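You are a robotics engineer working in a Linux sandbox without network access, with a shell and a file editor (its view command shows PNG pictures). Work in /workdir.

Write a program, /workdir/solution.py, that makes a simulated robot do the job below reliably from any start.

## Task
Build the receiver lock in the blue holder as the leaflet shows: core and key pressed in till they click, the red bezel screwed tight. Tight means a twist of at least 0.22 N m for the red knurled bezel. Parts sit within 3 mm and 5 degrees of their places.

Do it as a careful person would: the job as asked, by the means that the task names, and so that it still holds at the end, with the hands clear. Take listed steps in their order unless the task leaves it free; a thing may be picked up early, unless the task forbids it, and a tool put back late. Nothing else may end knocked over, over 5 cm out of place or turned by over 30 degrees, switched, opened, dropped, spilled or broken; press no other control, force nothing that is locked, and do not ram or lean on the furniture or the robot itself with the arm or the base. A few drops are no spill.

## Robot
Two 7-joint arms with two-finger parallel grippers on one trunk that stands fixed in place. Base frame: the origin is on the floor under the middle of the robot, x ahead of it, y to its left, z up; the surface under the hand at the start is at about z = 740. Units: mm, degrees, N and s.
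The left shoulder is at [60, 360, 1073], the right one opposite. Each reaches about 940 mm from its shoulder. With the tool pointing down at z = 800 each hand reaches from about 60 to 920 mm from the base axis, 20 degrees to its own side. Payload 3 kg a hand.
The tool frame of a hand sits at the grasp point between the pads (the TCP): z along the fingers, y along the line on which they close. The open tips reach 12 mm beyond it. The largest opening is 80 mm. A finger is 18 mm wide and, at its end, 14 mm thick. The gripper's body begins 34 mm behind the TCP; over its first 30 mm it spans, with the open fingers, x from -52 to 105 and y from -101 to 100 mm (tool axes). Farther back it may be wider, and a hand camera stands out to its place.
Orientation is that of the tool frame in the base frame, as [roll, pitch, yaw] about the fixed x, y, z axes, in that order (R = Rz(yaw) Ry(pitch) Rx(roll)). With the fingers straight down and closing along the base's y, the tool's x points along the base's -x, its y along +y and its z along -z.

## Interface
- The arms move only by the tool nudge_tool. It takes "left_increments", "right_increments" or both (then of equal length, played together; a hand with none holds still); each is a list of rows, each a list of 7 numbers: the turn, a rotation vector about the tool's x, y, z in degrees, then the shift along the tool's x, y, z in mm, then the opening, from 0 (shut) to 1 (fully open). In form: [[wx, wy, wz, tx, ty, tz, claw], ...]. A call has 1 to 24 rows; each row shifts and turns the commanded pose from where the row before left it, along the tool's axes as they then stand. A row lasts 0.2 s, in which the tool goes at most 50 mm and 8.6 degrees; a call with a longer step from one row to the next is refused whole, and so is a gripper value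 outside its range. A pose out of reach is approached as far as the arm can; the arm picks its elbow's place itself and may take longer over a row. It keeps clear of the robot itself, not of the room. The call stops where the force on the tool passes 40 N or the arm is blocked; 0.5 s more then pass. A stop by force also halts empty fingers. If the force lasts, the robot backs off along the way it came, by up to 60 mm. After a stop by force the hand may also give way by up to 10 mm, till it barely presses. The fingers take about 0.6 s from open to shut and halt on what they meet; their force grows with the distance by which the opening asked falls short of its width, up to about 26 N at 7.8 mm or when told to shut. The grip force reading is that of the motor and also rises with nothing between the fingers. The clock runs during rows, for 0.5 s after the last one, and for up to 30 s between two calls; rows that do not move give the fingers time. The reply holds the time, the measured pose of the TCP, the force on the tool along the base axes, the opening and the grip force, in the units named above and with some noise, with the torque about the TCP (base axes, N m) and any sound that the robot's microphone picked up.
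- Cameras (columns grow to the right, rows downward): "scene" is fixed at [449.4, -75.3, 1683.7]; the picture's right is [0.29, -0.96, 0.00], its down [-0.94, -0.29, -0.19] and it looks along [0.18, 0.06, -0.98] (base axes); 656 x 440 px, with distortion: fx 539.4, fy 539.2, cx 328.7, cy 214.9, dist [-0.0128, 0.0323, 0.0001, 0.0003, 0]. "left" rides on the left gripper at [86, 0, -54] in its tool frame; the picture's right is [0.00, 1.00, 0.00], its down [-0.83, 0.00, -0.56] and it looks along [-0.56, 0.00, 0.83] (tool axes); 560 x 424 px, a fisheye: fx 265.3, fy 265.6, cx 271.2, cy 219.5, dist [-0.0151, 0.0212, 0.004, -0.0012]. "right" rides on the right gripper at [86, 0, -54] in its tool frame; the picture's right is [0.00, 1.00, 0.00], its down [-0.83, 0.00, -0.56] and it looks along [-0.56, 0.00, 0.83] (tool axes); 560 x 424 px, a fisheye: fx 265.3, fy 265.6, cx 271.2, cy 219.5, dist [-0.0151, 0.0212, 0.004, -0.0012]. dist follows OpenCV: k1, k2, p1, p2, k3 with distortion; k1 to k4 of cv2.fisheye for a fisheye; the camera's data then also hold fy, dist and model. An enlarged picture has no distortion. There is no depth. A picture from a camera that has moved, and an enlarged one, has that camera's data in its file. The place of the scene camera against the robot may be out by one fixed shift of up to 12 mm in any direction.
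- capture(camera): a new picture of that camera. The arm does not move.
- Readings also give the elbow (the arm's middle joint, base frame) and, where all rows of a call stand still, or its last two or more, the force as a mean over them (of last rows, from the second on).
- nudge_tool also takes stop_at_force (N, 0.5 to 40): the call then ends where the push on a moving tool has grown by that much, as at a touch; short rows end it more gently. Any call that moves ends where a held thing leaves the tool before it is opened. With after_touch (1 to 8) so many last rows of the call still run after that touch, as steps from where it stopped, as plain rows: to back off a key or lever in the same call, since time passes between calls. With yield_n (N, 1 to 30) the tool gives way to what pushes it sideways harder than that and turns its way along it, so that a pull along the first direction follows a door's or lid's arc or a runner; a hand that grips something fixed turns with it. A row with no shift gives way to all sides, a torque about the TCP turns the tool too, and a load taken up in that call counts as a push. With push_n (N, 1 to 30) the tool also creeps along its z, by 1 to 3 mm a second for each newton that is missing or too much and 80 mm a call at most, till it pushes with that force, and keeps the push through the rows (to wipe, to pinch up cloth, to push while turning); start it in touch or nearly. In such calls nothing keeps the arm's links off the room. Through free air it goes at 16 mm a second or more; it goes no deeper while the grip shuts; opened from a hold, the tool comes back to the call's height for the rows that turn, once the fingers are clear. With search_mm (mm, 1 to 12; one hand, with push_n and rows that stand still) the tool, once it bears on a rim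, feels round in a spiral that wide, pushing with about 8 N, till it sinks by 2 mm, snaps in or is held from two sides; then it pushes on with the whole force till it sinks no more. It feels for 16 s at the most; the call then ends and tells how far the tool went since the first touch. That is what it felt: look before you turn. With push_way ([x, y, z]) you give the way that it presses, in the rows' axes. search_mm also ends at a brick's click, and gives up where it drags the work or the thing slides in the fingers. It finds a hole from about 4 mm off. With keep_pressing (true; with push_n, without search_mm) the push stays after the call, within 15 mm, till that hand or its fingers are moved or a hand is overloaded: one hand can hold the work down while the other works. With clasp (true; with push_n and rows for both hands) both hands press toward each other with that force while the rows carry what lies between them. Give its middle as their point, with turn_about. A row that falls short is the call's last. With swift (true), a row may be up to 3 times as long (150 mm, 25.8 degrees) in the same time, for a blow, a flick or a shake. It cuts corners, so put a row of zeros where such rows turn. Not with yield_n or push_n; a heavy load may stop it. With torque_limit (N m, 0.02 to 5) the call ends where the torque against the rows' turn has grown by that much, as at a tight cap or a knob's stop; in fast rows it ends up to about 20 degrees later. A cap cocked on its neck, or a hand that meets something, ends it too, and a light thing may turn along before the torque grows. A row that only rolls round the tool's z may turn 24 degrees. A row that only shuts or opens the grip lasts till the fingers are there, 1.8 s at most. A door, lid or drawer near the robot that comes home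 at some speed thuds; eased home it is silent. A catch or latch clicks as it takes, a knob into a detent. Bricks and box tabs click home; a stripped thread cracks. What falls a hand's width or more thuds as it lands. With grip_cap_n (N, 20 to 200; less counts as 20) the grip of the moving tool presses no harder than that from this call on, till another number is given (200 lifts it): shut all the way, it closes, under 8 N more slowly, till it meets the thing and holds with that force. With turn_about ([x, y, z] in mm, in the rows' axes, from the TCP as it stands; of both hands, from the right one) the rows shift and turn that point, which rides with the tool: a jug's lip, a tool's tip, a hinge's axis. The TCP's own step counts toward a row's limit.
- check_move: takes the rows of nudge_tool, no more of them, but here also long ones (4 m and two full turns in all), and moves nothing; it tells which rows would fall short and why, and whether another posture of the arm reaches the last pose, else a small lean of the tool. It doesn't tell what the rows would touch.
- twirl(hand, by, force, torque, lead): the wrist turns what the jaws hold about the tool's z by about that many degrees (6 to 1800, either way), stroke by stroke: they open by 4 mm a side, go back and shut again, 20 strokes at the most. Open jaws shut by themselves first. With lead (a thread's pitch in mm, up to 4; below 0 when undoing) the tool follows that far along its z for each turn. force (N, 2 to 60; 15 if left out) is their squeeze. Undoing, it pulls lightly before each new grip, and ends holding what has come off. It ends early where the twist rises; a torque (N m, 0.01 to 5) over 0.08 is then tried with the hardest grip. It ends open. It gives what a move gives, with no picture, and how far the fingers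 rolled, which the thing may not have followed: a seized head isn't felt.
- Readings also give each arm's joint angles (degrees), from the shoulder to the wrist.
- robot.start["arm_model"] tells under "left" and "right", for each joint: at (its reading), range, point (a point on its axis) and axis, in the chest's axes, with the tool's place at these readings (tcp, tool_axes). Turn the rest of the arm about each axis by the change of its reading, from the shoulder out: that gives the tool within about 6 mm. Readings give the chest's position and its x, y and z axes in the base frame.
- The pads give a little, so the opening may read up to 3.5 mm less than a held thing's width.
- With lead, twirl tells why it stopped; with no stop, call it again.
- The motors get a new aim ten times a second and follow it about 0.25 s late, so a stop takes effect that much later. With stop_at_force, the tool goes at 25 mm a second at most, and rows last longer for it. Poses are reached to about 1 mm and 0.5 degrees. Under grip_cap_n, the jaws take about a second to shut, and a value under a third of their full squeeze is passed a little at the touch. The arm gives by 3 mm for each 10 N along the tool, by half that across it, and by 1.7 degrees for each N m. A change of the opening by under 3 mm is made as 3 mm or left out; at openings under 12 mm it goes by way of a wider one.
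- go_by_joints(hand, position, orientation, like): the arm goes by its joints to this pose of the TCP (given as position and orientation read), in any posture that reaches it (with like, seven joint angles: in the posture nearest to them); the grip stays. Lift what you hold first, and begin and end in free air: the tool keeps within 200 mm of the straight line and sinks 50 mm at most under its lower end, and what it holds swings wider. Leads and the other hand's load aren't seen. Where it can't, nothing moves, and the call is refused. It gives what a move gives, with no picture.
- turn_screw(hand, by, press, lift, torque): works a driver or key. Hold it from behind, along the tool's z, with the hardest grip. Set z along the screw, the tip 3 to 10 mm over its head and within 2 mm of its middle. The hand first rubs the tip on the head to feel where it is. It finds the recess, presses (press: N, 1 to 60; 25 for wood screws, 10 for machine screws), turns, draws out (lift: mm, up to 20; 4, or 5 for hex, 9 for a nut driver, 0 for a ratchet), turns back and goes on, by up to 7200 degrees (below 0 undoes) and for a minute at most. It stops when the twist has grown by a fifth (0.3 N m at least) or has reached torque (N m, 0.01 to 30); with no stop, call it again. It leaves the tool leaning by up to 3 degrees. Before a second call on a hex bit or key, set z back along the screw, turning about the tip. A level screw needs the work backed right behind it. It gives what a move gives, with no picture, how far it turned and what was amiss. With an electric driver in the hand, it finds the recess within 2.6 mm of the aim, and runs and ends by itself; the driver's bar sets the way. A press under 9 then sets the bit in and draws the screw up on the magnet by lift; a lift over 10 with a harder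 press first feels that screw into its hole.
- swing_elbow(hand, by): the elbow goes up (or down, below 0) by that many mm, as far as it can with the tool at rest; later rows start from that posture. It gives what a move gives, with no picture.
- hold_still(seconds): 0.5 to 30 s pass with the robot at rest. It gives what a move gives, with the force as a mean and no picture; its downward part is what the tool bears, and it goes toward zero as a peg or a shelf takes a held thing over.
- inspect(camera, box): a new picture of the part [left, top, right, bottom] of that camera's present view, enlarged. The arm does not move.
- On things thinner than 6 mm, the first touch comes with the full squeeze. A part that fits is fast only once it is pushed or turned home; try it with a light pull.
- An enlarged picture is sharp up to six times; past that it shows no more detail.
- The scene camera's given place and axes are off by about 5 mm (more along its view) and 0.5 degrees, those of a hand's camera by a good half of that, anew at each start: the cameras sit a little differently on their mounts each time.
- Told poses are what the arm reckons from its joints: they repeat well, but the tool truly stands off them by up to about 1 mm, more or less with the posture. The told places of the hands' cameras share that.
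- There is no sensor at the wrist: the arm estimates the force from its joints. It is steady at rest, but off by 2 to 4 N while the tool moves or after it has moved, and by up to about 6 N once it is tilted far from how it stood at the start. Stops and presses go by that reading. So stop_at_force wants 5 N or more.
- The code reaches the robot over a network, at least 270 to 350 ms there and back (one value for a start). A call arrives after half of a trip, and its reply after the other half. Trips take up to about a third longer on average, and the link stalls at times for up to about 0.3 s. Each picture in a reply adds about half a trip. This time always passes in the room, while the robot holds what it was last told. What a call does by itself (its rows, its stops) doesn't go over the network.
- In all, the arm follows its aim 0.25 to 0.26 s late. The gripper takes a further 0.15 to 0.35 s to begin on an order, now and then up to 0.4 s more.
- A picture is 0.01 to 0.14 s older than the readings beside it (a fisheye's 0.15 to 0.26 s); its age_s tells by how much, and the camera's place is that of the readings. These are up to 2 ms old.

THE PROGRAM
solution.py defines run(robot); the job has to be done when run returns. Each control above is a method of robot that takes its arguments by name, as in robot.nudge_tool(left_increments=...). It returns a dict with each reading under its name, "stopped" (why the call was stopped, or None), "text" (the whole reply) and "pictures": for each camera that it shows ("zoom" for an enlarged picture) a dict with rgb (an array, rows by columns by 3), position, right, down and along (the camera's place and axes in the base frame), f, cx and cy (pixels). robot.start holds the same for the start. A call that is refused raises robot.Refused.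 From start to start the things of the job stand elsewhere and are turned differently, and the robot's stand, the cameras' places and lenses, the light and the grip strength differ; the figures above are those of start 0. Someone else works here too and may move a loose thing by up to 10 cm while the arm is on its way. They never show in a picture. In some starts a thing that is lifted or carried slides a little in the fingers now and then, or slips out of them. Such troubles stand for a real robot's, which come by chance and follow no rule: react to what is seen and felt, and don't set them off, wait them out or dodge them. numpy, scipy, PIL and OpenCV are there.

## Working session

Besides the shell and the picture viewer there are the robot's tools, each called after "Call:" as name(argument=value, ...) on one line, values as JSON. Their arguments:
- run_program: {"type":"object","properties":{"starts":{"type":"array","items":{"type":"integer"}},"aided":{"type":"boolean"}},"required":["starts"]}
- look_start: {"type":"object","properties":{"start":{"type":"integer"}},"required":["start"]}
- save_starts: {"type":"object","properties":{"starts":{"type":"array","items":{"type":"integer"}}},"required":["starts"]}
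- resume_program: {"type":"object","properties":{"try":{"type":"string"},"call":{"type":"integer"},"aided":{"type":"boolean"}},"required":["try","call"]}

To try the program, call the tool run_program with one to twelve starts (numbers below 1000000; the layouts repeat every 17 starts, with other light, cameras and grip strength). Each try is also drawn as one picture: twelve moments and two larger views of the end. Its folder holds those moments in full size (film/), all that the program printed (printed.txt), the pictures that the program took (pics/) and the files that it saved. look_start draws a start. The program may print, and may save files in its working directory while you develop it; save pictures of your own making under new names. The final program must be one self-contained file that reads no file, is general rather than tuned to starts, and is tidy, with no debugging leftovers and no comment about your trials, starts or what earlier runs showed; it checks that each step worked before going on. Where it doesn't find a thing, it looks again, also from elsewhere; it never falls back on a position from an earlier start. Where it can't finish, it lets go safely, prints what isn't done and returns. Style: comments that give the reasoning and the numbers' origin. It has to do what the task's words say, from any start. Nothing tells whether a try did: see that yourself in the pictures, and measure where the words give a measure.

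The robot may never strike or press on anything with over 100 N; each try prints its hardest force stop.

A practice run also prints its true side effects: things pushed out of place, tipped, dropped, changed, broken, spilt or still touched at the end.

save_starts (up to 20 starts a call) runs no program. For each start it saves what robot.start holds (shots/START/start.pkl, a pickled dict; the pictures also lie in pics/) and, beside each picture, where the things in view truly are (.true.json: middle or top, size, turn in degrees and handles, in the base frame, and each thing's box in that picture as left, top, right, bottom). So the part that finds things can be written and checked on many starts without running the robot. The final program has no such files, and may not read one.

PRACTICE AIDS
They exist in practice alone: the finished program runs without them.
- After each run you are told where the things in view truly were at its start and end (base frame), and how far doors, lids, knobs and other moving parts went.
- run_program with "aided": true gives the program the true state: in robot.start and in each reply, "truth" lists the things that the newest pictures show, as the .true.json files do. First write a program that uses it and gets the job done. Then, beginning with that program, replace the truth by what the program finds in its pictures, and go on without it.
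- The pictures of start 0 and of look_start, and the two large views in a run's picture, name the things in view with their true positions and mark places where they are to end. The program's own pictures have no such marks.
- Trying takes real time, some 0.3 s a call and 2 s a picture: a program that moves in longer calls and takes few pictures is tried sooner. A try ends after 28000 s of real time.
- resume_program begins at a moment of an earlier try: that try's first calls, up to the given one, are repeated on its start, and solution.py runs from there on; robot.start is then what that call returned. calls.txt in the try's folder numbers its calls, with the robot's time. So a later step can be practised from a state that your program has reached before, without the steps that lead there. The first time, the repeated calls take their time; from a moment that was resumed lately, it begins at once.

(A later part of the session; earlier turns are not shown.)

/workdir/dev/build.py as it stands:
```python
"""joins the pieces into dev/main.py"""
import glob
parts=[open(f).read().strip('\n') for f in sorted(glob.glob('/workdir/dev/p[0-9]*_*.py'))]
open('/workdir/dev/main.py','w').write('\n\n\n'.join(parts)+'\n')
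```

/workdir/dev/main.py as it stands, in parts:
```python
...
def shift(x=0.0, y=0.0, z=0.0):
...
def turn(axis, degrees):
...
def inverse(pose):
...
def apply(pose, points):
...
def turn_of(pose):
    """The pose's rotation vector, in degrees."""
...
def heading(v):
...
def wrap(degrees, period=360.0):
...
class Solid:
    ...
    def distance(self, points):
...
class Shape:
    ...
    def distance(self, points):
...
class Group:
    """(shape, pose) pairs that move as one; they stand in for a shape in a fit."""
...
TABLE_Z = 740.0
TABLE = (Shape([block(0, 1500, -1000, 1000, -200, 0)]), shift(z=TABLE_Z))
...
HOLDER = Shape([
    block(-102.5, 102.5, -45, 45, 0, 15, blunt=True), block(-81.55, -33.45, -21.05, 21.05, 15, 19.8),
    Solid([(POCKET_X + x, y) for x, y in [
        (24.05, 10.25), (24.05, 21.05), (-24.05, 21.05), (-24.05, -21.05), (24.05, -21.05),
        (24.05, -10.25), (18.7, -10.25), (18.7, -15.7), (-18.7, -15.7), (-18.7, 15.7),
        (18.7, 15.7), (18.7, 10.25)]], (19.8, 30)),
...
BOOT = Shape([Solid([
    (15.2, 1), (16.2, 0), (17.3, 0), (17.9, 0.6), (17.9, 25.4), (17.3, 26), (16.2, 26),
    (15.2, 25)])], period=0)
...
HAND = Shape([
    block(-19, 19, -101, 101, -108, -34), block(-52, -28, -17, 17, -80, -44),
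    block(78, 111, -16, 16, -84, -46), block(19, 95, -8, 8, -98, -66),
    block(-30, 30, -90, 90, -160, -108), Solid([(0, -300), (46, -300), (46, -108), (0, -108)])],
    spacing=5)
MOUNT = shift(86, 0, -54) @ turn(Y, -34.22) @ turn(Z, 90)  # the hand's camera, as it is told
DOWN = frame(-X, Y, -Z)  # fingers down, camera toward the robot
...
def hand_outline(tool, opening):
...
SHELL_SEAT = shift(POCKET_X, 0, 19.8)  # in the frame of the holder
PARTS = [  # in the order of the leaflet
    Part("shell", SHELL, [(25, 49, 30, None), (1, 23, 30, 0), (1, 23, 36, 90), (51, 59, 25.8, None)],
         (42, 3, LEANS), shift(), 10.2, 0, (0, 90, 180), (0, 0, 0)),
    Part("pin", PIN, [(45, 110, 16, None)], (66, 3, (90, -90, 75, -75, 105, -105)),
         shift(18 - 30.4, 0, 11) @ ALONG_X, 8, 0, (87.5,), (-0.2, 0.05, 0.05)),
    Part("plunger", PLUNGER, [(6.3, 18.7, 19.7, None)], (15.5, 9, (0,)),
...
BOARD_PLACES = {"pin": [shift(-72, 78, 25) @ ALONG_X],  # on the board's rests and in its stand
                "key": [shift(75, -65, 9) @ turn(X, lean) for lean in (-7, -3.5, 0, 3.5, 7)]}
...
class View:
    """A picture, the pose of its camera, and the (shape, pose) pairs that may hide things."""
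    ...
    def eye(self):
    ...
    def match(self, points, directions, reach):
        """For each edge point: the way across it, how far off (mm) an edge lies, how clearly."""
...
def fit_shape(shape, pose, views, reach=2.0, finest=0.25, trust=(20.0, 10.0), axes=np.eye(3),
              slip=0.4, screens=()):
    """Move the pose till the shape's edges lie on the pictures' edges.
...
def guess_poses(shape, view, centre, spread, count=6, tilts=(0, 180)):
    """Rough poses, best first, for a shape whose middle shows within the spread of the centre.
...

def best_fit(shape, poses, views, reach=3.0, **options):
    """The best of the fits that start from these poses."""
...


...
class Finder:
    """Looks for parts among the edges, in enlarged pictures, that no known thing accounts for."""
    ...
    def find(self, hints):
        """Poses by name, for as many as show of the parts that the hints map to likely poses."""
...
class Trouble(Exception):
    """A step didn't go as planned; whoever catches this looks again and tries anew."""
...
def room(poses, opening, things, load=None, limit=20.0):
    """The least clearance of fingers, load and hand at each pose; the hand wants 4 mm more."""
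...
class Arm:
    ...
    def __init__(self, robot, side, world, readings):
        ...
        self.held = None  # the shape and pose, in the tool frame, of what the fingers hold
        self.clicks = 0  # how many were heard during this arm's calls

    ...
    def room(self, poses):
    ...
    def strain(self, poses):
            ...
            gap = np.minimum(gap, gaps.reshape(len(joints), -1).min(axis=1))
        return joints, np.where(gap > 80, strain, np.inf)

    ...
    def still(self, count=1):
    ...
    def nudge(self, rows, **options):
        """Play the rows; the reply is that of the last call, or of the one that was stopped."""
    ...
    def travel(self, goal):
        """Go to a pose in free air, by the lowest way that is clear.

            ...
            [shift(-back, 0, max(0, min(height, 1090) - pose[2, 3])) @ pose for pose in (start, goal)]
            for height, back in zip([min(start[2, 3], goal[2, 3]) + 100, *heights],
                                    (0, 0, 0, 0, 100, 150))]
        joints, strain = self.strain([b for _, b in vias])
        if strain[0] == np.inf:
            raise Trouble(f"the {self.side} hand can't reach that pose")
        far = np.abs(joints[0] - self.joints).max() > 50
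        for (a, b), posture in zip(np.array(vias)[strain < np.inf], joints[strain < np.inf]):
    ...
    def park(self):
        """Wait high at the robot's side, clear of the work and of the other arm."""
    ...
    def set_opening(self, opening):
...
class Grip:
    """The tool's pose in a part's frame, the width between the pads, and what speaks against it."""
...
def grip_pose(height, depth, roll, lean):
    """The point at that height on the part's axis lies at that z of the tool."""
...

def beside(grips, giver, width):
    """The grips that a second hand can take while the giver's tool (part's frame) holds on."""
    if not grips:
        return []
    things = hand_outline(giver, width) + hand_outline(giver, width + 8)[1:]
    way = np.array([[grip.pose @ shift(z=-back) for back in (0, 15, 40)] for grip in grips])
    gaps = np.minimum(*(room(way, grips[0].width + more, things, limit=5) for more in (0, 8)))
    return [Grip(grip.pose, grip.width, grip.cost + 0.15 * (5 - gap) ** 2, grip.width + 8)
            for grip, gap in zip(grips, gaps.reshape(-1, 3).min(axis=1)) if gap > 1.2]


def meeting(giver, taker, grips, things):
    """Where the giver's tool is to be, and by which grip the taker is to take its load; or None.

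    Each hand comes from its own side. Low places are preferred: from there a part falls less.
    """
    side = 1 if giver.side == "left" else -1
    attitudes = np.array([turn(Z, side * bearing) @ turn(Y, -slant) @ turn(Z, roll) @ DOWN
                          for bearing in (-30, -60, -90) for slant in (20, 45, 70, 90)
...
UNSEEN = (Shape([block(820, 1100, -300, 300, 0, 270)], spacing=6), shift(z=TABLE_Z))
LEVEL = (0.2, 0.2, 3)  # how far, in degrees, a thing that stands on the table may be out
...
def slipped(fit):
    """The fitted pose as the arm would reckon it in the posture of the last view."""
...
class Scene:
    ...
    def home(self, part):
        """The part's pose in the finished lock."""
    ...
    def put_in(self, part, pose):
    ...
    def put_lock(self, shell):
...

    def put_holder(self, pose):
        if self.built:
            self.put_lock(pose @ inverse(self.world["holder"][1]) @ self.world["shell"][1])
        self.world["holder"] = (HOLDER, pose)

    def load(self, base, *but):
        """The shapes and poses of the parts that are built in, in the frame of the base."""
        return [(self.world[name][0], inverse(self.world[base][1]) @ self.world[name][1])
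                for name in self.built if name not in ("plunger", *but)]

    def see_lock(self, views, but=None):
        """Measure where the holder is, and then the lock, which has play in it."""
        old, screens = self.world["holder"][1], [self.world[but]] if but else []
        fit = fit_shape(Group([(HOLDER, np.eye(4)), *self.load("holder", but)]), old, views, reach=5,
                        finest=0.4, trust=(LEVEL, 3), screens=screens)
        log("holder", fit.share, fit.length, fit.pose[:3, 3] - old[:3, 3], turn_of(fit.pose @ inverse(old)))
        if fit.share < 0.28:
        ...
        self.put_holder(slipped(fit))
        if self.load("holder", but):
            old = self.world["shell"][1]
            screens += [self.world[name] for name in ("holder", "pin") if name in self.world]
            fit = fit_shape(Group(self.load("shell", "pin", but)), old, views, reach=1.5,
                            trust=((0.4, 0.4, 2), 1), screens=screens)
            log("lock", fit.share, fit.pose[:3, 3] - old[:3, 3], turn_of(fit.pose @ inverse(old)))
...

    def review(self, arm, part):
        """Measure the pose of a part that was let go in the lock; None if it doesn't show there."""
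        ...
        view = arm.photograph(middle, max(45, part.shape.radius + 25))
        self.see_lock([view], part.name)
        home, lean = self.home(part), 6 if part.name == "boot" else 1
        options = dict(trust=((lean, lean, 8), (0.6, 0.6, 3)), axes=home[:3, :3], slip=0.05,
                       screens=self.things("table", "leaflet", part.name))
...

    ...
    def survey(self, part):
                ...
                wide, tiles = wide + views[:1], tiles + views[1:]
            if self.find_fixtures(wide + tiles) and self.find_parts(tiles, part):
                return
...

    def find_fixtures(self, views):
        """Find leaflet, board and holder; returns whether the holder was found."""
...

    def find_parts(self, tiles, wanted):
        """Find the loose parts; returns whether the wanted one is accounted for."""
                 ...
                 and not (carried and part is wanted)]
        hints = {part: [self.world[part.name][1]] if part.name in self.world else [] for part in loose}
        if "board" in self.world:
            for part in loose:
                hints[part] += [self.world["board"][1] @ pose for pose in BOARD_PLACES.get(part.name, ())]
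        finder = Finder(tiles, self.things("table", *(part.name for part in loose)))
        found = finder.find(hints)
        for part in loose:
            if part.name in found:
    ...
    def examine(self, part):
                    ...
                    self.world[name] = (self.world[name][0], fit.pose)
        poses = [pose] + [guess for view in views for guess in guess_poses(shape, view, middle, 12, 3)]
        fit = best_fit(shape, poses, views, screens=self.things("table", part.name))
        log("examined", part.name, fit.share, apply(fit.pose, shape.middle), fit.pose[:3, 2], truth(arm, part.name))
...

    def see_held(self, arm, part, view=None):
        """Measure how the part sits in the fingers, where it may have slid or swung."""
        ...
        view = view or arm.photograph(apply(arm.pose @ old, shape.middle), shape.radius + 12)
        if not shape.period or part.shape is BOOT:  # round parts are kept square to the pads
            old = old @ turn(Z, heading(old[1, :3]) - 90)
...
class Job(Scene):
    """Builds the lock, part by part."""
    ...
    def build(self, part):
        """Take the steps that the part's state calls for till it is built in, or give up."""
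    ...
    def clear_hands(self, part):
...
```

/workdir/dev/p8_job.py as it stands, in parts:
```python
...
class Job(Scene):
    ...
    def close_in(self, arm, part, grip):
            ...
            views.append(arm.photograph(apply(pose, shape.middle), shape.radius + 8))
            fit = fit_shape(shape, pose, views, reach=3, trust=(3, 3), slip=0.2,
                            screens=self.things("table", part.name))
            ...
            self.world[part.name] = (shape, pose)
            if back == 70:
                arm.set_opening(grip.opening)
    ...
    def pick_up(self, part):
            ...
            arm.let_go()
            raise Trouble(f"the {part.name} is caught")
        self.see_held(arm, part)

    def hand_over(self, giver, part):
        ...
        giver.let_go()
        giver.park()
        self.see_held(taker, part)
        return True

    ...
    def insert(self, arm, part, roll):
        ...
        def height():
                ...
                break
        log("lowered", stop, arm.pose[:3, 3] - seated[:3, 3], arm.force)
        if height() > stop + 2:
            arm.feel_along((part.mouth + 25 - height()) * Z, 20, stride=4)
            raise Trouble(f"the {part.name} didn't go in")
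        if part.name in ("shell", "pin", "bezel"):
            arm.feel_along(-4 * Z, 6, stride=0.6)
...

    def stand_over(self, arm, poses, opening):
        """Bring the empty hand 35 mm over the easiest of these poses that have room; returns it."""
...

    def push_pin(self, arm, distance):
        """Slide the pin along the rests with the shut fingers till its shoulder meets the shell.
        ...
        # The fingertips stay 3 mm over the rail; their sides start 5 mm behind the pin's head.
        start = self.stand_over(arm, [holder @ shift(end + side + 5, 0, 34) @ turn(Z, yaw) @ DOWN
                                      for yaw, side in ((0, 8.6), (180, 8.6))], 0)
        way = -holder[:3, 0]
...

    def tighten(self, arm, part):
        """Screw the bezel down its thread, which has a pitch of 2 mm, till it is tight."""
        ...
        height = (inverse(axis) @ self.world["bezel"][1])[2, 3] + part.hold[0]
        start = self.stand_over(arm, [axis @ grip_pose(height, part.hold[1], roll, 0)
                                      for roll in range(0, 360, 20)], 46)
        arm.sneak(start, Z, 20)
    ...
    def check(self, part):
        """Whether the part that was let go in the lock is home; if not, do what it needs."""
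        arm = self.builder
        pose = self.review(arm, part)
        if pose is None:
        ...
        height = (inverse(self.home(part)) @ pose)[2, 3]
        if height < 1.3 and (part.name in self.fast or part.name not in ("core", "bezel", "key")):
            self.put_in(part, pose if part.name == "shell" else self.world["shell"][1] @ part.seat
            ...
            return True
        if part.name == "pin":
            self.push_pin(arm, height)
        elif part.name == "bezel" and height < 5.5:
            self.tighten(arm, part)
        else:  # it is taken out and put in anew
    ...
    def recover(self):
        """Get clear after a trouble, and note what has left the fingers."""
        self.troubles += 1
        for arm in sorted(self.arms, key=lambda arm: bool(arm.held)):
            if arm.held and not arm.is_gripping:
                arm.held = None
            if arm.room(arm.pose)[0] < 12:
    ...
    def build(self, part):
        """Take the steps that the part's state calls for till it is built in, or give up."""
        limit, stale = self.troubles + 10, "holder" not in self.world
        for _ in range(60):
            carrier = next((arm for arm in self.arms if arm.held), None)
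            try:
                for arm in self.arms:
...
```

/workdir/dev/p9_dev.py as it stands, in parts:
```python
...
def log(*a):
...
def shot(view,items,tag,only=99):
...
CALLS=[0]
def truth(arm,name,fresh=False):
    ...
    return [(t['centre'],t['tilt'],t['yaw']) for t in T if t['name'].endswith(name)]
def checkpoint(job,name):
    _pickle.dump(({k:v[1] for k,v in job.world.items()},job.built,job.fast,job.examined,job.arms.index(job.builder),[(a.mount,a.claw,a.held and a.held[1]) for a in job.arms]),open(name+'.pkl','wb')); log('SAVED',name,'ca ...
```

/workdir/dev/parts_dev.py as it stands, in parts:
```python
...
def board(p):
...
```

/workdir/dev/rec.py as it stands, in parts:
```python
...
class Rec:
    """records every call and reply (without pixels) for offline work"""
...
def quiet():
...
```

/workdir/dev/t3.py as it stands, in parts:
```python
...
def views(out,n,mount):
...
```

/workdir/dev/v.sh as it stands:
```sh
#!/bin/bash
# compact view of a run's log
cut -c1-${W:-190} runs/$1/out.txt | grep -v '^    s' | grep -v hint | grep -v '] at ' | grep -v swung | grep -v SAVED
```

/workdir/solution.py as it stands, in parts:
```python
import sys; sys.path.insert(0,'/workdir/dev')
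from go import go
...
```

```bash
cd /workdir/runs/020_start4 && python3 ../../dev/mont.py /workdir/tmp/m.png 3 0.9 s066_aim.jpg s067_aim.jpg s071_aim.jpg ../020_start9/s012_examine.jpg ../020_start9/s013_examine.jpg s013_examine.jpg
```

```text
(no output)
```

View /workdir/tmp/m.png

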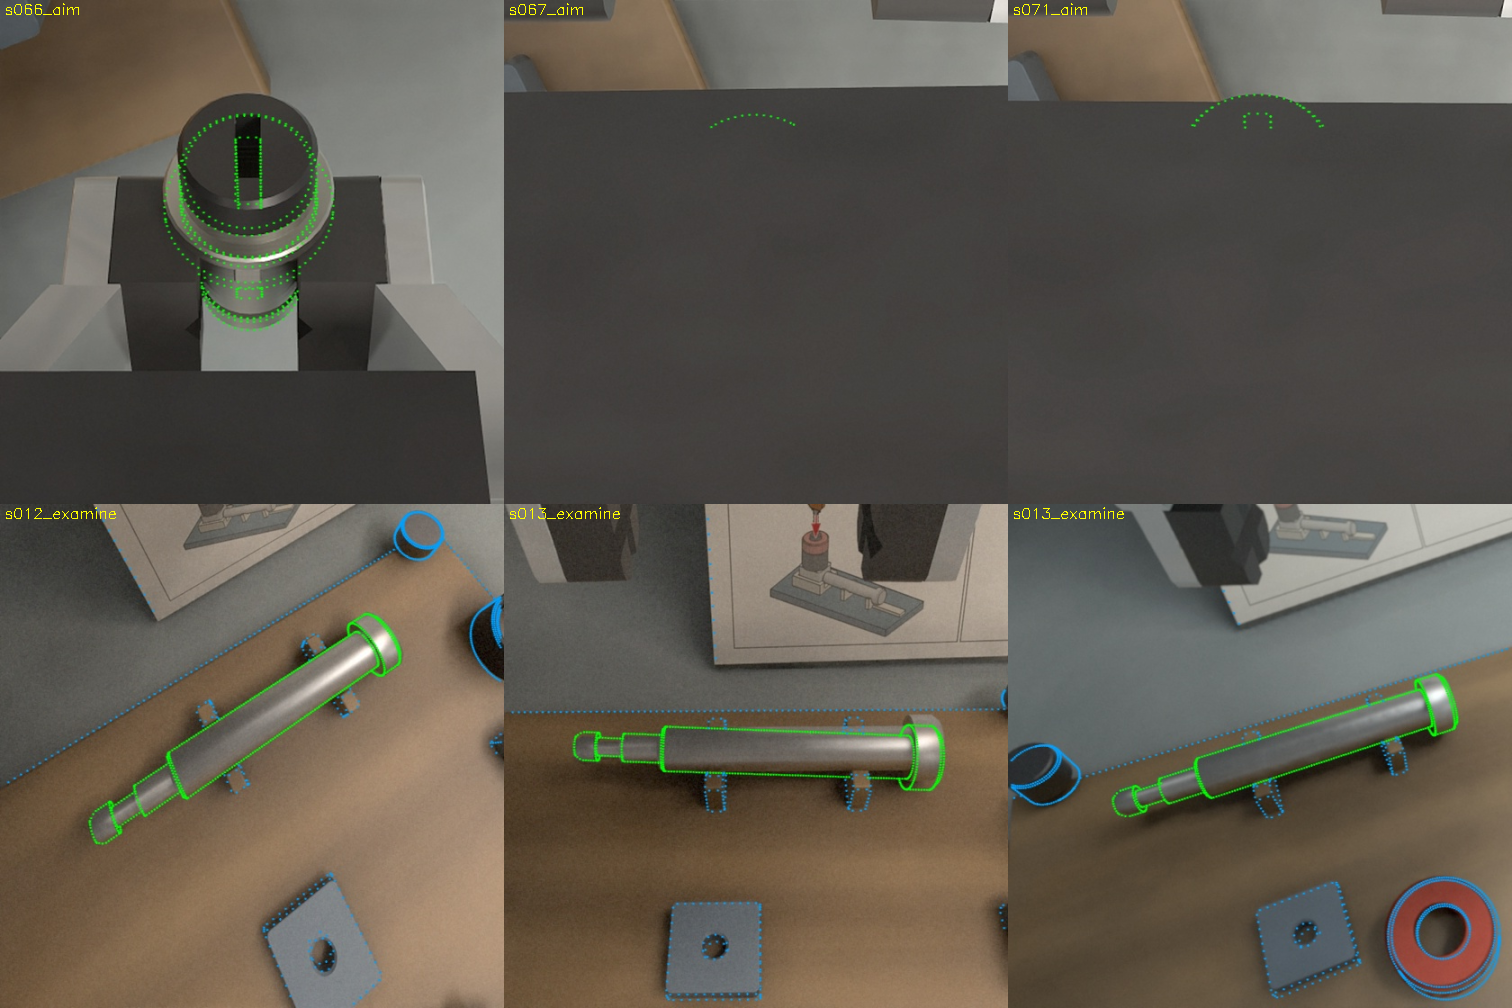

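```bash
cd /workdir && cat >> dev/p9_dev.py <<'E'
class _P(_pickle.Pickler):
    def persistent_id(s,o):
        if isinstance(o,Shape):
            for k,v in globals().items():
                if v is o: return ('S',k)
            if o is TABLE[0]: return ('T',0)
            if o is UNSEEN[0]: return ('U',0)
        if isinstance(o,Part): return ('P',PARTS.index(o))
        if isinstance(o,np.ndarray) and o.ndim==3 and o.dtype==np.uint8:
            return ('I',cv2.imencode('.jpg',o,[1,98,cv2.IMWRITE_JPEG_SAMPLING_FACTOR,cv2.IMWRITE_JPEG_SAMPLING_FACTOR_444])[1].tobytes())
        if isinstance(o,View):
            return ('V',(o.lens,o.pose,o.screens,{k:getattr(o,k) for k in('tool','grey') if hasattr(o,k)}))
class _U(_pickle.Unpickler):
    def persistent_load(s,p):
        k,v=p
        if k=='S': return globals()[v]
        if k=='T': return TABLE[0]
        if k=='U': return UNSEEN[0]
        if k=='P': return PARTS[v]
        if k=='I': return cv2.imdecode(np.frombuffer(v,np.uint8),1)
        if k=='V':
            w=View(*v[:3]); w.__dict__.update(v[3]); return w
_D=[0]
def dump(tag,job,**o):
    _D[0]+=1
    _P(open(f'd{_D[0]:03d}_{tag}.pkl','wb')).dump(dict(world=job.world,built=job.built,shot=_N[0],**o))
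def undump(f): return _U(open(f,'rb')).load()
def checkpoint(job,name):
    _P(open(name+'.pkl','wb')).dump(({k:v for k,v in vars(job).items() if k not in('arms','builder')},job.arms.index(job.builder),[(a.mount,a.claw,a.held,a.lens) for a in job.arms])); log('SAVED',name,'calls',CALLS[0])
E
python3 - <<'E'
import re
def sub(f,a,b,n=1):
    s=open(f).read(); assert s.count(a)>=1,(f,a); 
    if n==1: assert s.count(a)==1,(f,a,s.count(a))
    open(f,'w').write(s.replace(a,b))
open('/workdir/dev/ed.py','w').write('''def sub(f,a,b):
    import glob
    f=glob.glob('/workdir/dev/'+f+'_*.py')[0]
    s=open(f).read(); assert s.count(a)==1,(f,a,s.count(a))
    open(f,'w').write(s.replace(a,b))
def between(f,a,z,b):
    """replace from a up to (not including) z"""
    import glob
    f=glob.glob('/workdir/dev/'+f+'_*.py')[0]
    s=open(f).read(); assert s.count(a)==1,(f,a,s.count(a))
    i=s.index(a); j=s.index(z,i+1) if z else len(s)
    open(f,'w').write(s[:i]+b+s[j:])
''')
E
cd dev && python3 - <<'E'
from ed import *
between('p9',"def checkpoint(job,name):\n    _pickle.dump","class _P","")
sub('p3','''def best_fit(shape, poses, views, reach=3.0, **options):''','''def around(pose, axes, step):
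    """The pose and its eight neighbours in the plane of the first two axes, as starts for fits."""
    return [shift(*(axes[:3, :2] @ offset)) @ pose for offset in product((0, -step, step), repeat=2)]


def best_fit(shape, poses, views, reach=3.0, **options):''')
between('p7','    def put_holder(self, pose):','    def load(','''    def put_holder(self, pose):
        """The lock goes along with the holder, level and as far off the middle as it was."""
        if self.built:
            play = inverse(self.world["holder"][1] @ SHELL_SEAT) @ self.world["shell"][1]
            self.put_lock(pose @ SHELL_SEAT @ shift(*np.clip(play[:2, 3], -0.7, 0.7))
                          @ turn(Z, wrap(heading(play[:3, 0]), 180)))
        self.world["holder"] = (HOLDER, pose)

''')
between('p7','        old, screens = self.world["holder"][1], [self','        log("holder"','''        dump("lock", self, views=views, but=but)
        old, screens = self.world["holder"][1], [self.world[but]] if but else []
        old = shift(*old[:2, 3], TABLE_Z) @ turn(Z, heading(old[:3, 0]))
        self.put_holder(old)
        fit = best_fit(Group([(HOLDER, np.eye(4)), *self.load("holder", but)]),
                       around(old, old, 4), views, finest=0.4, trust=(LEVEL, (3, 3, 1.5)),
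                       screens=screens)
''')
sub('p7','''        if self.load("holder", but):
            old = self.world["shell"][1]
            screens += [self.world[name] for name in ("holder", "pin") if name in self.world]
            fit = fit_shape(Group(self.load("shell", "pin", but)), old, views, reach=1.5,
                            trust=((0.4, 0.4, 2), 1), screens=screens)''','''        if self.load("holder", but):
            old = self.world["shell"][1]
            screens += [self.world[name] for name in ("holder", "pin") if name in self.world]
            fit = best_fit(Group(self.load("shell", "pin", but)), around(old, old, 1), views, 1,
                           trust=((0.3, 0.3, 2), (1, 1, 0.5)), screens=screens)''')
sub('p7','''        self.see_lock([view], part.name)
        home, lean''','''        self.see_lock([view], part.name)
        dump("review", self, views=[view], part=part, truth=truth(arm, part.name))
        home, lean''')
sub('p7','''        poses = [pose] + [guess for view in views for guess in guess_poses(shape, view, middle, 12, 3)]
''','''        dump("examine", self, views=views, part=part, truth=truth(arm, part.name))
        poses = self.hints(part) + [guess for view in views
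                                    for guess in guess_poses(shape, view, middle, 12, 3)]
''')
sub('p7','''        hints = {part: [self.world[part.name][1]] if part.name in self.world else [] for part in loose}
        if "board" in self.world:
            for part in loose:
                hints[part] += [self.world["board"][1] @ pose for pose in BOARD_PLACES.get(part.name, ())]
        finder = Finder(tiles, self.things("table", *(part.name for part in loose)))
        found = finder.find(hints)
''','''        finder = Finder(tiles, self.things("table", *(part.name for part in loose)))
        found = finder.find({part: self.hints(part) for part in loose})
''')
sub('p7','''    def find_parts(self, tiles, wanted):''','''    def hints(self, part):
        """Likely poses of a loose part: where it was last seen, and its place on the board."""
        poses = [self.world[part.name][1]] if part.name in self.world else []
        return poses + [self.world["board"][1] @ pose for pose in BOARD_PLACES.get(part.name, ())
                        if "board" in self.world]

    def find_parts(self, tiles, wanted):''')
sub('p7','''            if self.find_fixtures(wide + tiles) and''','''            dump("survey", self, wide=wide, tiles=tiles, part=part, truth=arm.readings.get("truth"))
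            if self.find_fixtures(wide + tiles) and''')
sub('p7','''        if not shape.period or part.shape is BOOT:  # round''','''        dump("held", self, views=[view], part=part, old=old)
        if not shape.period or part.shape is BOOT:  # round''')
# aim
between('p8','            fit = fit_shape(shape, pose, views, reach=3, trust=(3, 3), slip=0.2,','            if back == 70:','''            dump("aim", self, views=views, part=part, truth=truth(arm, part.name))
            pose = self.see_again(part, views)
''')
sub('p7','''    def see_held(self, arm, part, view=None):''','''    def see_again(self, part, views):
        """The pose of a loose part, as pictures taken on the way to it show it."""
        shape, pose = self.world[part.name]
        options = dict(trust=(3, 2.5), slip=0.2, screens=self.things("table", part.name))
        fit = best_fit(shape, around(pose, views[-1].pose, 2.5), views, 2, **options)
        last = fit_shape(shape, slipped(fit), views[-1:], 0.5, **options)
        log("aim", fit.share, last.share, last.length, apply(fit.pose, shape.middle) - apply(pose, shape.middle), turn_of(fit.pose @ inverse(pose)))
        shot(views[-1], [(shape, fit.pose)], "aim")
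        if last.share < 0.3:
            self.examined.discard(part.name)
            raise Trouble(f"the {part.name} isn't as it was")
        self.world[part.name] = (shape, slipped(fit))
        return slipped(fit)

    def see_held(self, arm, part, view=None):''')
sub('p8','''            raise Trouble(f"the {part.name} is caught")
        self.see_held(arm, part)
''','''            raise Trouble(f"the {part.name} is caught")
''')
sub('p8','''        giver.park()
        self.see_held(taker, part)
''','''        giver.park()
''')
# beside: camera must see
between('p6','def beside(','def meeting','''def beside(grips, giver, width):
    """The grips that a second hand can take, and see to, while the giver's tool holds on."""
    if not grips:
        return []
    things = hand_outline(giver, width) + hand_outline(giver, width + 8)[1:]
    way = np.array([[grip.pose @ shift(z=-back) for back in (0, 15, 30, 70)] for grip in grips])
    gaps = np.minimum(*(room(way, grips[0].width + more, things, limit=5) for more in (0, 8)))
    cameras = (way[:, 2:] @ MOUNT)[..., :3, 3].reshape(-1, 1, 3)
    sights = np.array([grips[0].pose[:3, 3]] * 1) * 0 + cameras
    fractions = np.linspace(0, 0.8, 12)[:, None]
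    targets = np.repeat(way[:, 0, 2, 3], 2)[:, None, None] * Z
    sights = apply(inverse(giver), cameras + fractions * (targets - cameras)).reshape(-1, 3)
    shown = HAND.distance(sights).reshape(len(grips), -1).min(axis=1) > 6
    return [Grip(grip.pose, grip.width, grip.cost + 0.15 * (5 - gap) ** 2, grip.width + 8)
            for grip, gap in zip(grips, gaps.reshape(-1, 4).min(axis=1) * shown) if gap > 1.2]


''')
sub('p6','''    sights = np.array([grips[0].pose[:3, 3]] * 1) * 0 + cameras
''','')
# travel vias
sub('p5','''            for height, back in zip([min(start[2, 3], goal[2, 3]) + 100, *heights],
                                    (0, 0, 0, 0, 100, 150))]
''','''            for height, back in zip([min(start[2, 3], goal[2, 3]) + 100, *heights],
                                    (0, 0, 0, 0, 100, 150))]
        # Beside the other hand, the way out or in is along the fingers.
        vias += [(a, goal @ shift(z=-back)) for a in (start, vias[2][0]) for back in (70, 150)]
        vias += [(start @ shift(z=-back), b) for b in (goal, vias[2][1]) for back in (70, 150)]
''')
sub('p5','''        return joints, np.where(gap > 80, strain, np.inf)''','''        strain += np.linalg.norm(self.whim) + np.reshape(poses, (-1, 4, 4))[:, :3, 0] @ self.whim
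        return joints, np.where(gap > 80, strain, np.inf)''')
sub('p5','''        self.clicks = 0 ''','''        self.whim = 0 * X  # after a trouble: a dislike for some attitudes, so that others are tried
        self.clicks = 0 ''')
between('p8','    def stand_over(','    def push_pin','''    def stand_over(self, poses, opening):
        """Bring an empty hand 35 mm over the easiest of these poses; returns arm and pose."""
        poses, costs = np.array(poses), []
        for arm in self.arms:
            joints, strain = arm.strain(np.vstack([poses, poses @ shift(z=-35)]))
            costs.append((strain + np.abs(joints - arm.joints).max(axis=1) / 200).reshape(2, -1).max(axis=0))
        costs = np.where(room(poses, opening, self.things(), limit=1) < 0.5, np.inf, costs)
        costs += 8 * (1 + poses[:, 2, 2])
        if costs.min() == np.inf:
            raise Trouble("neither hand can get to the lock")
        side, k = np.unravel_index(costs.argmin(), costs.shape)
        self.builder = arm = self.arms[side]
        arm.other.park()
        arm.set_opening(opening)
        arm.travel(shift(z=35) @ poses[k])
        return arm, poses[k]

''')
sub('p8','def push_pin(self, arm, distance):','def push_pin(self, distance):')
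sub('p8','self.push_pin(arm, height)','self.push_pin(height)')
sub('p8','def tighten(self, arm, part):','def tighten(self, part):')
sub('p8','self.tighten(arm, part)','self.tighten(part)')
sub('p8','''        start = self.stand_over(arm, [holder @ shift(end + side + 5, 0, 34) @ turn(Z, yaw) @ DOWN
                                      for yaw, side in ((0, 8.6), (180, 8.6))], 0)''','''        arm, start = self.stand_over([holder @ shift(end + 8.6 + 5, 0, 34) @ turn(Y, lean)
                                      @ turn(Z, yaw) @ DOWN for yaw in (0, 180)
                                      for lean in (0, -15, 15)], 0)''')
sub('p8','''        start = self.stand_over(arm, [axis @ grip_pose(height, part.hold[1], roll, 0)
                                      for roll in range(0, 360, 20)], 46)''','''        arm, start = self.stand_over([axis @ grip_pose(height, part.hold[1], roll, 0)
                                      for roll in range(0, 360, 20)], 46)''')
sub('p8','''        arm = self.builder
        pose = self.review(arm, part)''','''        pose = self.review(self.builder, part)''')
between('p8','        if height < 1.3 and','        if part.name == "pin":\n            self.push_pin','''        if height < 2 and (part.name in self.fast or part.name not in ("core", "bezel", "key")):
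            roll = heading((inverse(self.home(part)) @ pose)[:3, 0]) if part.shape.period else 0
            self.put_in(part, self.home(part) @ turn(Z, roll))
            return True
''')
sub('p8','''        self.troubles += 1
        for arm in sorted(self.arms, key=lambda arm: bool(arm.held)):
''','''        self.troubles += 1
        for arm in sorted(self.arms, key=lambda arm: bool(arm.held)):
            arm.whim = 0.35 * turn(Z, 137.5 * self.troubles)[:3, 0]
''')
sub('p8','''        limit, stale = self.troubles + 10, "holder" not in self.world
''','''        limit, stale = self.troubles + 10, "holder" not in self.world
        for arm in self.arms:
            arm.whim = 0 * X
''')
# search at the mouth
sub('p8','''        log("lowered", stop, arm.pose[:3, 3] - seated[:3, 3], arm.force)
''','''        log("lowered", stop, arm.pose[:3, 3] - seated[:3, 3], arm.force)
        if height() > max(stop + 2, part.mouth - 3) and part.name not in ("pin", "boot"):
            reply = arm.nudge(arm.still(2), push_n=7, search_mm=2.5, push_way=(-arm.pose[2, :3]).tolist())
            log("SEARCHED", arm.pose[:3, 3] - seated[:3, 3], arm.force, reply["text"][-300:])
''')
E
grep -n "def check" -A26 p8_job.py; python3 build.py; python3 -c "import main"
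```

```text
300:    def check(self, part):
301-        """Whether the part that was let go in the lock is home; if not, do what it needs."""
302-        pose = self.review(self.builder, part)
303-        if pose is None:
304-            raise Trouble(f"the {part.name} doesn't show in the lock")
305-        self.put_in(part, pose)
306-        height = (inverse(self.home(part)) @ pose)[2, 3]
307-        if height < 2 and (part.name in self.fast or part.name not in ("core", "bezel", "key")):
308-            roll = heading((inverse(self.home(part)) @ pose)[:3, 0]) if part.shape.period else 0
309-            self.put_in(part, self.home(part) @ turn(Z, roll))
310-            return True
311-        if part.name == "pin":
312-            self.push_pin(height)
313-        elif part.name == "bezel" and height < 5.5:
314-            self.tighten(part)
315-        else:  # it is taken out and put in anew
316-            del self.built[part.name]
317-            self.examined.add(part.name)
318-            raise Trouble(f"the {part.name} stands {height:.1f} mm too high")
319-        return False
320-
321-    # -- the whole
322-
323-    def recover(self):
324-        """Get clear after a trouble, and note what has left the fingers."""
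325-        self.troubles += 1
326-        for arm in sorted(self.arms, key=lambda arm: bool(arm.held)):
```

```bash
cd /workdir && cat > dev/go.py <<'E'
import main,traceback
from rec import Rec,quiet
def go(robot,resume=None,then=None):
    quiet()
    try:
        robot=Rec(robot)
        if not resume: return main.run(robot)
        run,name=resume
        state,b,arms=main.undump(f'/workdir/runs/{run}/{name}.pkl')
        robot.start=dict(robot.start); robot.start['pictures']=dict(right=arms[0][3],left=arms[1][3])
        job=main.Job(robot); job.world.update(state.pop('world')); vars(job).update(state); job.builder=job.arms[b]
        for a,v in zip(job.arms,arms): a.mount,a.claw,a.held,a.lens=v
        if then: return then(job)
        names=[p.name for p in main.PARTS]
        for part in main.PARTS[names.index(name):]:
            main.log('=====',part.name,job.arms[0].readings['time_s'])
            if not job.build(part): print('NOT BUILT',part.name); break
        job.clear_hands(part)
    except Exception: print(traceback.format_exc())
E
cat > dev/s.py <<'E'
"""one line per run, then its troubles"""
import sys,glob,re
for n in sys.argv[1:]:
  for d in sorted(glob.glob(f'/workdir/runs/{n}_start*'),key=lambda d:int(d.split('start')[1])):
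    try: L=open(d+'/out.txt').read().splitlines()
    except OSError: continue
    done=any('lock is built' in l for l in L)
    print(d.split('/')[-1],'BUILT' if done else 'FAILED',[l for l in L if l.startswith('[')][-1][:6])
    last=None;k=0
    for i,l in enumerate(L):
        if re.match(r'(shell|pin|plunger|barrel|core|boot|bezel|key): |Traceback|Not built|\w+Error',l) or re.search('SEARCHED|SLID|thud|crack',l):
            l=re.sub(r'^\[ *\d+\]','',l)[:110]
            if l==last: k+=1; continue
            if k: print('      x',k+1); k=0
            print('   ',i+1,l); last=l
    if k: print('      x',k+1)
E
python3 dev/s.py 020
```

```text
020_start0 FAILED [ 485]
    59 shell: the shell didn't go in
      x 10
    214 Not built in: shell, pin, plunger, barrel, core, boot, bezel, key
020_start4 BUILT [1016]
    165 barrel: the fingers didn't close on the barrel
    171 barrel: the barrel isn't where it was
    274 core: the fingers didn't close on the core
020_start6 FAILED [ 717]
    86  call nudge_tool left 151.0 thud stopped in row 4 (left hand): the held thing left the tool; the commanded pos
    87 pin: stopped in row 4 (left hand): the held thing left the tool; the commanded pose is now the measured one
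    164 pin: the pin doesn't show in the lock
    268  call nudge_tool left 478.0 thud stopped in row 5 (left hand): the held thing left the tool; the commanded pos
    269 core: stopped in row 5 (left hand): the held thing left the tool; the commanded pose is now the measured one
    296 core: stopped in row 7 (left hand): the held thing left the tool; the commanded pose is now the measured one
    333 core: no clear way for the right hand
      x 8
    391 Not built in: core, boot, bezel, key
020_start9 FAILED [ 296]
    68 pin: the pin isn't where it was
    126 pin: the left hand can't get to the lock
      x 9
    177 Not built in: pin, plunger, barrel, core, boot, bezel, key
```

Call:
run_program(starts=[0,1,2,3,5,6,7,8], aided=true)

```text
start 0: the program ran to its end; ended at 1009 s after 511 calls; force stops 0; side effects: none; picture: runs/021_start0/film.png
truly, at the start (base frame, mm): blue lock holder middle [632.0, -125.0, 756.0], turned -170.0 degrees; chrome lock shell middle [692.0, 272.0, 779.0], turned -14.0 degrees; long steel pin middle [725.0, 163.0, 765.0], turned -5.0 degrees; dark plunger middle [779.0, 163.0, 750.0], turned -93.0 degrees; brass barrel middle [635.0, 104.0, 762.0], turned -9.0 degrees; rubber boot middle [603.0, 270.0, 762.0], turned -8.0 degrees; black faced core middle [609.0, 67.0, 758.0], turned -22.0 degrees; red knurled bezel middle [582.0, 164.0, 756.0], turned -95.0 degrees; orange key middle [577.0, 94.0, 775.0], turned -95.0 degrees; receiver parts board middle [647.0, 163.0, 752.0], turned -95.0 degrees
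truly, at the end (base frame, mm): blue lock holder middle [632.0, -125.0, 756.0], turned -170.0 degrees; chrome lock shell middle [689.0, -115.0, 790.0], turned 10.0 degrees; long steel pin middle [636.0, -124.0, 771.0], turned -82.0 degrees; rubber boot middle [689.0, -115.0, 797.0], turned -50.0 degrees; black faced core middle [689.0, -115.0, 814.0], turned 6.0 degrees; red knurled bezel middle [689.0, -115.0, 817.0], turned -146.0 degrees; orange key middle [690.0, -115.0, 833.0], turned -168.0 degrees; green t-shirt middle [613.0, -647.0, 781.0], its own corners (two of the hem, then the upper outer ends) [[744.0, -648.0, 743.0], [597.0, -671.0, 742.0], [710.0, -542.0, 741.0], [698.0, -713.0, 741.0]], the middle of its top edge [483.0, -621.0, 748.0], 13% lying open

start 1: the program ran to its end; ended at 412 s after 214 calls; force stops 2, the hardest at 212 N; side effects: shell plunger is still touched; picture: runs/021_start1/film.png
truly, at the start (base frame, mm): blue lock holder middle [700.0, -174.0, 756.0], turned 11.0 degrees; chrome lock shell middle [687.0, 294.0, 775.0], turned -112.0 degrees; long steel pin middle [789.0, 170.0, 765.0], turned 8.0 degrees; dark plunger middle [731.0, 300.0, 750.0], turned 9.0 degrees; brass barrel middle [743.0, 44.0, 762.0], turned -165.0 degrees; rubber boot middle [689.0, 217.0, 762.0], turned 47.0 degrees; black faced core middle [748.0, 191.0, 758.0], turned -103.0 degrees; red knurled bezel middle [636.0, 145.0, 756.0], turned -177.0 degrees; orange key middle [658.0, 73.0, 775.0], turned -84.0 degrees; receiver parts board middle [713.0, 154.0, 752.0], turned -84.0 degrees; green t-shirt middle [663.0, -647.0, 781.0], its own corners (two of the hem, then the upper outer ends) [[794.0, -648.0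, 743.0], [647.0, -671.0, 742.0], [759.0, -542.0, 741.0], [748.0, -714.0, 741.0]], the middle of its top edge [532.0, -621.0, 748.0], 13% lying open
truly, at the end (base frame, mm): blue lock holder middle [700.0, -174.0, 756.0], turned 11.0 degrees; chrome lock shell middle [643.0, -185.0, 790.0], turned -169.0 degrees; long steel pin middle [695.0, -175.0, 771.0], turned -81.0 degrees; dark plunger middle [440.0, 500.0, 1021.0], turned -81.0 degrees; brass barrel middle [743.0, 44.0, 762.0], turned -165.0 degrees; rubber boot middle [689.0, 217.0, 762.0], turned 47.0 degrees; black faced core middle [748.0, 191.0, 758.0], turned -103.0 degrees; red knurled bezel middle [636.0, 145.0, 756.0], turned -177.0 degrees; orange key middle [658.0, 73.0, 775.0], turned -84.0 degrees; green t-shirt middle [663.0, -647.0, 781.0], its own corners (two of the hem, then the upper outer ends) [[794.0, -648.0, 743.0], [647.0, -671.0, 742.0], [759.0, -542.0, 741.0], [748.0, -714.0, 741.0]], the middle of its top edge [532.0, -621.0, 748.0], 13% lying open

start 2: the program ran to its end; ended at 784 s after 415 calls; force stops 0; side effects: none; picture: runs/021_start2/film.png
truly, at the start (base frame, mm): blue lock holder middle [740.0, -118.0, 756.0], turned 90.0 degrees; chrome lock shell middle [624.0, 258.0, 779.0], turned 102.0 degrees; long steel pin middle [793.0, 262.0, 765.0], turned 2.0 degrees; dark plunger middle [854.0, 203.0, 750.0], turned 88.0 degrees; brass barrel middle [856.0, 287.0, 750.0], turned 3.0 degrees; rubber boot middle [662.0, 384.0, 759.0], turned 111.0 degrees; black faced core middle [630.0, 128.0, 754.0], turned -73.0 degrees; red knurled bezel middle [777.0, 380.0, 755.0], turned 125.0 degrees; orange key middle [651.0, 180.0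, 775.0], turned -90.0 degrees; receiver parts board middle [715.0, 255.0, 752.0], turned -90.0 degrees
truly, at the end (base frame, mm): blue lock holder middle [740.0, -118.0, 756.0], turned 90.0 degrees; chrome lock shell middle [739.0, -176.0, 790.0], turned -89.0 degrees; long steel pin middle [740.0, -123.0, 771.0], turned 179.0 degrees; brass barrel middle [739.0, -176.0, 807.0], turned -90.0 degrees; rubber boot middle [738.0, -173.0, 820.0], turned 2.0 degrees; black faced core middle [739.0, -176.0, 814.0], turned -89.0 degrees; red knurled bezel middle [776.0, 380.0, 755.0], turned 125.0 degrees; orange key middle [651.0, 180.0, 775.0], turned -90.0 degrees; green t-shirt middle [663.0, -547.0, 781.0], its own corners (two of the hem, then the upper outer ends) [[794.0, -548.0, 743.0], [647.0, -571.0, 742.0], [759.0, -442.0, 741.0], [748.0, -614.0, 741.0]], the middle of its top edge [532.0, -521.0, 748.0], 13% lying open

start 3: the program ran to its end; ended at 705 s after 389 calls; force stops 0; side effects: none; picture: runs/021_start3/film.png
truly, at the start (base frame, mm): blue lock holder middle [663.0, -221.0, 756.0], turned -53.0 degrees; chrome lock shell middle [637.0, 139.0, 779.0], turned 113.0 degrees; long steel pin middle [728.0, 64.0, 765.0], turned 3.0 degrees; dark plunger middle [629.0, 59.0, 759.0], turned -110.0 degrees; brass barrel middle [787.0, 50.0, 750.0], turned -95.0 degrees; rubber boot middle [583.0, 121.0, 762.0], turned -88.0 degrees; black faced core middle [652.0, -103.0, 748.0], turned 111.0 degrees; red knurled bezel middle [733.0, 183.0, 755.0], turned -44.0 degrees; orange key middle [590.0, -24.0, 775.0], turned -88.0 degrees; receiver parts board middle [651.0, 54.0, 752.0], turned -88.0 degrees
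truly, at the end (base frame, mm): blue lock holder middle [663.0, -221.0, 756.0], turned -53.0 degrees; chrome lock shell middle [628.0, -175.0, 790.0], turned 127.0 degrees; long steel pin middle [660.0, -217.0, 771.0], turned 35.0 degrees; dark plunger middle [628.0, -175.0, 784.0], turned -135.0 degrees; brass barrel middle [628.0, -175.0, 807.0], turned 127.0 degrees; rubber boot middle [474.0, 2.0, 753.0], turned -98.0 degrees; black faced core middle [628.0, -175.0, 814.0], turned -54.0 degrees; red knurled bezel middle [733.0, 183.0, 754.0], turned -44.0 degrees; orange key middle [590.0, -24.0, 775.0], turned -88.0 degrees; green t-shirt middle [613.0, -747.0, 781.0], its own corners (two of the hem, then the upper outer ends) [[744.0, -748.0, 743.0], [597.0, -771.0, 742.0], [710.0, -642.0, 741.0], [698.0, -813.0, 741.0]], the middle of its top edge [483.0, -721.0, 748.0], 13% lying open

start 5: the program ran to its end; ended at 893 s after 418 calls; force stops 0; side effects: none; picture: runs/021_start5/film.png
truly, at the start (base frame, mm): blue lock holder middle [655.0, -177.0, 756.0], turned -11.0 degrees; chrome lock shell middle [758.0, 286.0, 755.0], turned -178.0 degrees; long steel pin middle [793.0, 112.0, 765.0], turned 2.0 degrees; dark plunger middle [770.0, -42.0, 750.0], turned 3.0 degrees; brass barrel middle [819.0, -35.0, 753.0], turned -47.0 degrees; rubber boot middle [650.0, 175.0, 762.0], turned -90.0 degrees; black faced core middle [758.0, 154.0, 758.0], turned 28.0 degrees; red knurled bezel middle [686.0, 80.0, 756.0], turned -16.0 degrees; orange key middle [651.0, 30.0, 775.0], turned -90.0 degrees; receiver parts board middle [715.0, 105.0, 752.0], turned -90.0 degrees
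truly, at the end (base frame, mm): blue lock holder middle [655.0, -177.0, 756.0], turned -11.0 degrees; chrome lock shell middle [598.0, -166.0, 790.0], turned 169.0 degrees; long steel pin middle [527.0, 500.0, 750.0], turned -106.0 degrees; dark plunger middle [770.0, -42.0, 750.0], turned 3.0 degrees; brass barrel middle [819.0, -35.0, 753.0], turned -47.0 degrees; rubber boot middle [650.0, 175.0, 762.0], turned -90.0 degrees; black faced core middle [758.0, 154.0, 758.0], turned 28.0 degrees; red knurled bezel middle [686.0, 80.0, 756.0], turned -16.0 degrees; orange key middle [651.0, 30.0, 775.0], turned -90.0 degrees; green t-shirt middle [663.0, -697.0, 781.0], its own corners (two of the hem, then the upper outer ends) [[794.0, -698.0, 743.0], [647.0, -721.0, 742.0], [760.0, -592.0, 741.0], [748.0, -763.0, 741.0]], the middle of its top edge [533.0, -671.0, 748.0], 13% lying open
/workdir/dev/main.py:1911: UserWarning: Gimbal lock detected. Setting third angle to zero since it is not possible to uniquely determine all angles.
  giver.travel(plan[0])

start 6: the program ran to its end; ended at 587 s after 316 calls; force stops 0; side effects: none; picture: runs/021_start6/film.png
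truly, at the start (base frame, mm): blue lock holder middle [622.0, -81.0, 756.0], turned -17.0 degrees; chrome lock shell middle [580.0, 210.0, 779.0], turned 101.0 degrees; long steel pin middle [743.0, 212.0, 765.0], turned 2.0 degrees; dark plunger middle [619.0, 305.0, 759.0], turned 130.0 degrees; brass barrel middle [757.0, 98.0, 762.0], turned 18.0 degrees; rubber boot middle [691.0, 72.0, 758.0], turned -104.0 degrees; black faced core middle [727.0, 353.0, 748.0], turned 68.0 degrees; red knurled bezel middle [635.0, 129.0, 756.0], turned 10.0 degrees; orange key middle [601.0, 130.0, 775.0], turned -90.0 degrees; receiver parts board middle [665.0, 205.0, 752.0], turned -90.0 degrees
truly, at the end (base frame, mm): blue lock holder middle [622.0, -81.0, 756.0], turned -17.0 degrees; chrome lock shell middle [567.0, -64.0, 790.0], turned 163.0 degrees; long steel pin middle [617.0, -80.0, 771.0], turned 71.0 degrees; brass barrel middle [567.0, -63.0, 807.0], turned -18.0 degrees; rubber boot middle [469.0, 2.0, 753.0], turned -146.0 degrees; black faced core middle [567.0, -63.0, 814.0], turned -18.0 degrees; red knurled bezel middle [635.0, 129.0, 756.0], turned 10.0 degrees; orange key middle [601.0, 130.0, 775.0], turned -90.0 degrees; green t-shirt middle [613.0, -597.0, 781.0], its own corners (two of the hem, then the upper outer ends) [[744.0, -598.0, 743.0], [597.0, -621.0, 742.0], [709.0, -492.0, 741.0], [698.0, -664.0, 741.0]], the middle of its top edge [482.0, -571.0, 748.0], 13% lying open

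start 7: the program ran to its end; ended at 857 s after 409 calls; force stops 0; side effects: none; picture: runs/021_start7/film.png
truly, at the start (base frame, mm): blue lock holder middle [605.0, -240.0, 756.0], turned 44.0 degrees; chrome lock shell middle [737.0, 287.0, 755.0], turned -173.0 degrees; long steel pin middle [748.0, 117.0, 765.0], turned -2.0 degrees; dark plunger middle [580.0, 182.0, 759.0], turned 148.0 degrees; brass barrel middle [728.0, -2.0, 762.0], turned 5.0 degrees; rubber boot middle [600.0, -10.0, 759.0], turned 51.0 degrees; black faced core middle [681.0, 214.0, 758.0], turned 4.0 degrees; red knurled bezel middle [642.0, 87.0, 756.0], turned -74.0 degrees; orange key middle [601.0, 45.0, 775.0], turned -94.0 degrees; receiver parts board middle [670.0, 115.0, 752.0], turned -94.0 degrees
truly, at the end (base frame, mm): blue lock holder middle [605.0, -240.0, 756.0], turned 44.0 degrees; chrome lock shell middle [563.0, -279.0, 790.0], turned -135.0 degrees; long steel pin middle [602.0, -242.0, 771.0], turned 134.0 degrees; dark plunger middle [563.0, -279.0, 784.0], turned 99.0 degrees; brass barrel middle [563.0, -279.0, 807.0], turned 43.0 degrees; rubber boot middle [563.0, -279.0, 797.0], turned 74.0 degrees; black faced core middle [563.0, -279.0, 814.0], turned 40.0 degrees; red knurled bezel middle [563.0, -279.0, 817.0], turned -131.0 degrees; orange key middle [564.0, -279.0, 834.0], turned -134.0 degrees; green t-shirt middle [613.0, -697.0, 781.0], its own corners (two of the hem, then the upper outer ends) [[744.0, -698.0, 743.0], [597.0, -721.0, 742.0], [710.0, -592.0, 741.0], [698.0, -763.0, 741.0]], the middle of its top edge [483.0, -671.0, 748.0], 13% lying open
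/workdir/dev/main.py:1911: UserWarning: Gimbal lock detected. Setting third angle to zero since it is not possible to uniquely determine all angles.
  giver.travel(plan[0])

start 8: the program ran to its end; ended at 1083 s after 525 calls; force stops 0; side effects: none; picture: runs/021_start8/film.png
truly, at the start (base frame, mm): blue lock holder middle [606.0, -201.0, 756.0], turned -73.0 degrees; chrome lock shell middle [744.0, 163.0, 779.0], turned -21.0 degrees; long steel pin middle [743.0, 62.0, 765.0], turned 1.0 degrees; dark plunger middle [767.0, -106.0, 750.0], turned -125.0 degrees; brass barrel middle [608.0, 208.0, 750.0], turned -1.0 degrees; rubber boot middle [668.0, 144.0, 762.0], turned -117.0 degrees; black faced core middle [699.0, -58.0, 757.0], turned -95.0 degrees; red knurled bezel middle [604.0, 62.0, 756.0], turned -14.0 degrees; orange key middle [601.0, -20.0, 775.0], turned -90.0 degrees; receiver parts board middle [665.0, 55.0, 752.0], turned -90.0 degrees; receiver lock leaflet middle [919.0, -183.0, 873.0], turned -90.0 degrees
truly, at the end (base frame, mm): blue lock holder middle [606.0, -201.0, 756.0], turned -73.0 degrees; chrome lock shell middle [589.0, -146.0, 790.0], turned -73.0 degrees; long steel pin middle [605.0, -197.0, 771.0], turned 15.0 degrees; dark plunger middle [589.0, -147.0, 784.0], turned 134.0 degrees; brass barrel middle [589.0, -146.0, 807.0], turned -75.0 degrees; rubber boot middle [589.0, -147.0, 797.0], turned -125.0 degrees; black faced core middle [590.0, -146.0, 814.0], turned 102.0 degrees; red knurled bezel middle [589.0, -146.0, 817.0], turned -55.0 degrees; orange key middle [590.0, -147.0, 833.0], turned -74.0 degrees; green t-shirt middle [613.0, -747.0, 781.0], its own corners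 (two of the hem, then the upper outer ends) [[744.0, -748.0, 743.0], [597.0, -771.0, 742.0], [710.0, -642.0, 741.0], [698.0, -813.0, 741.0]], the middle of its top edge [483.0, -721.0, 748.0], 13% lying open
```

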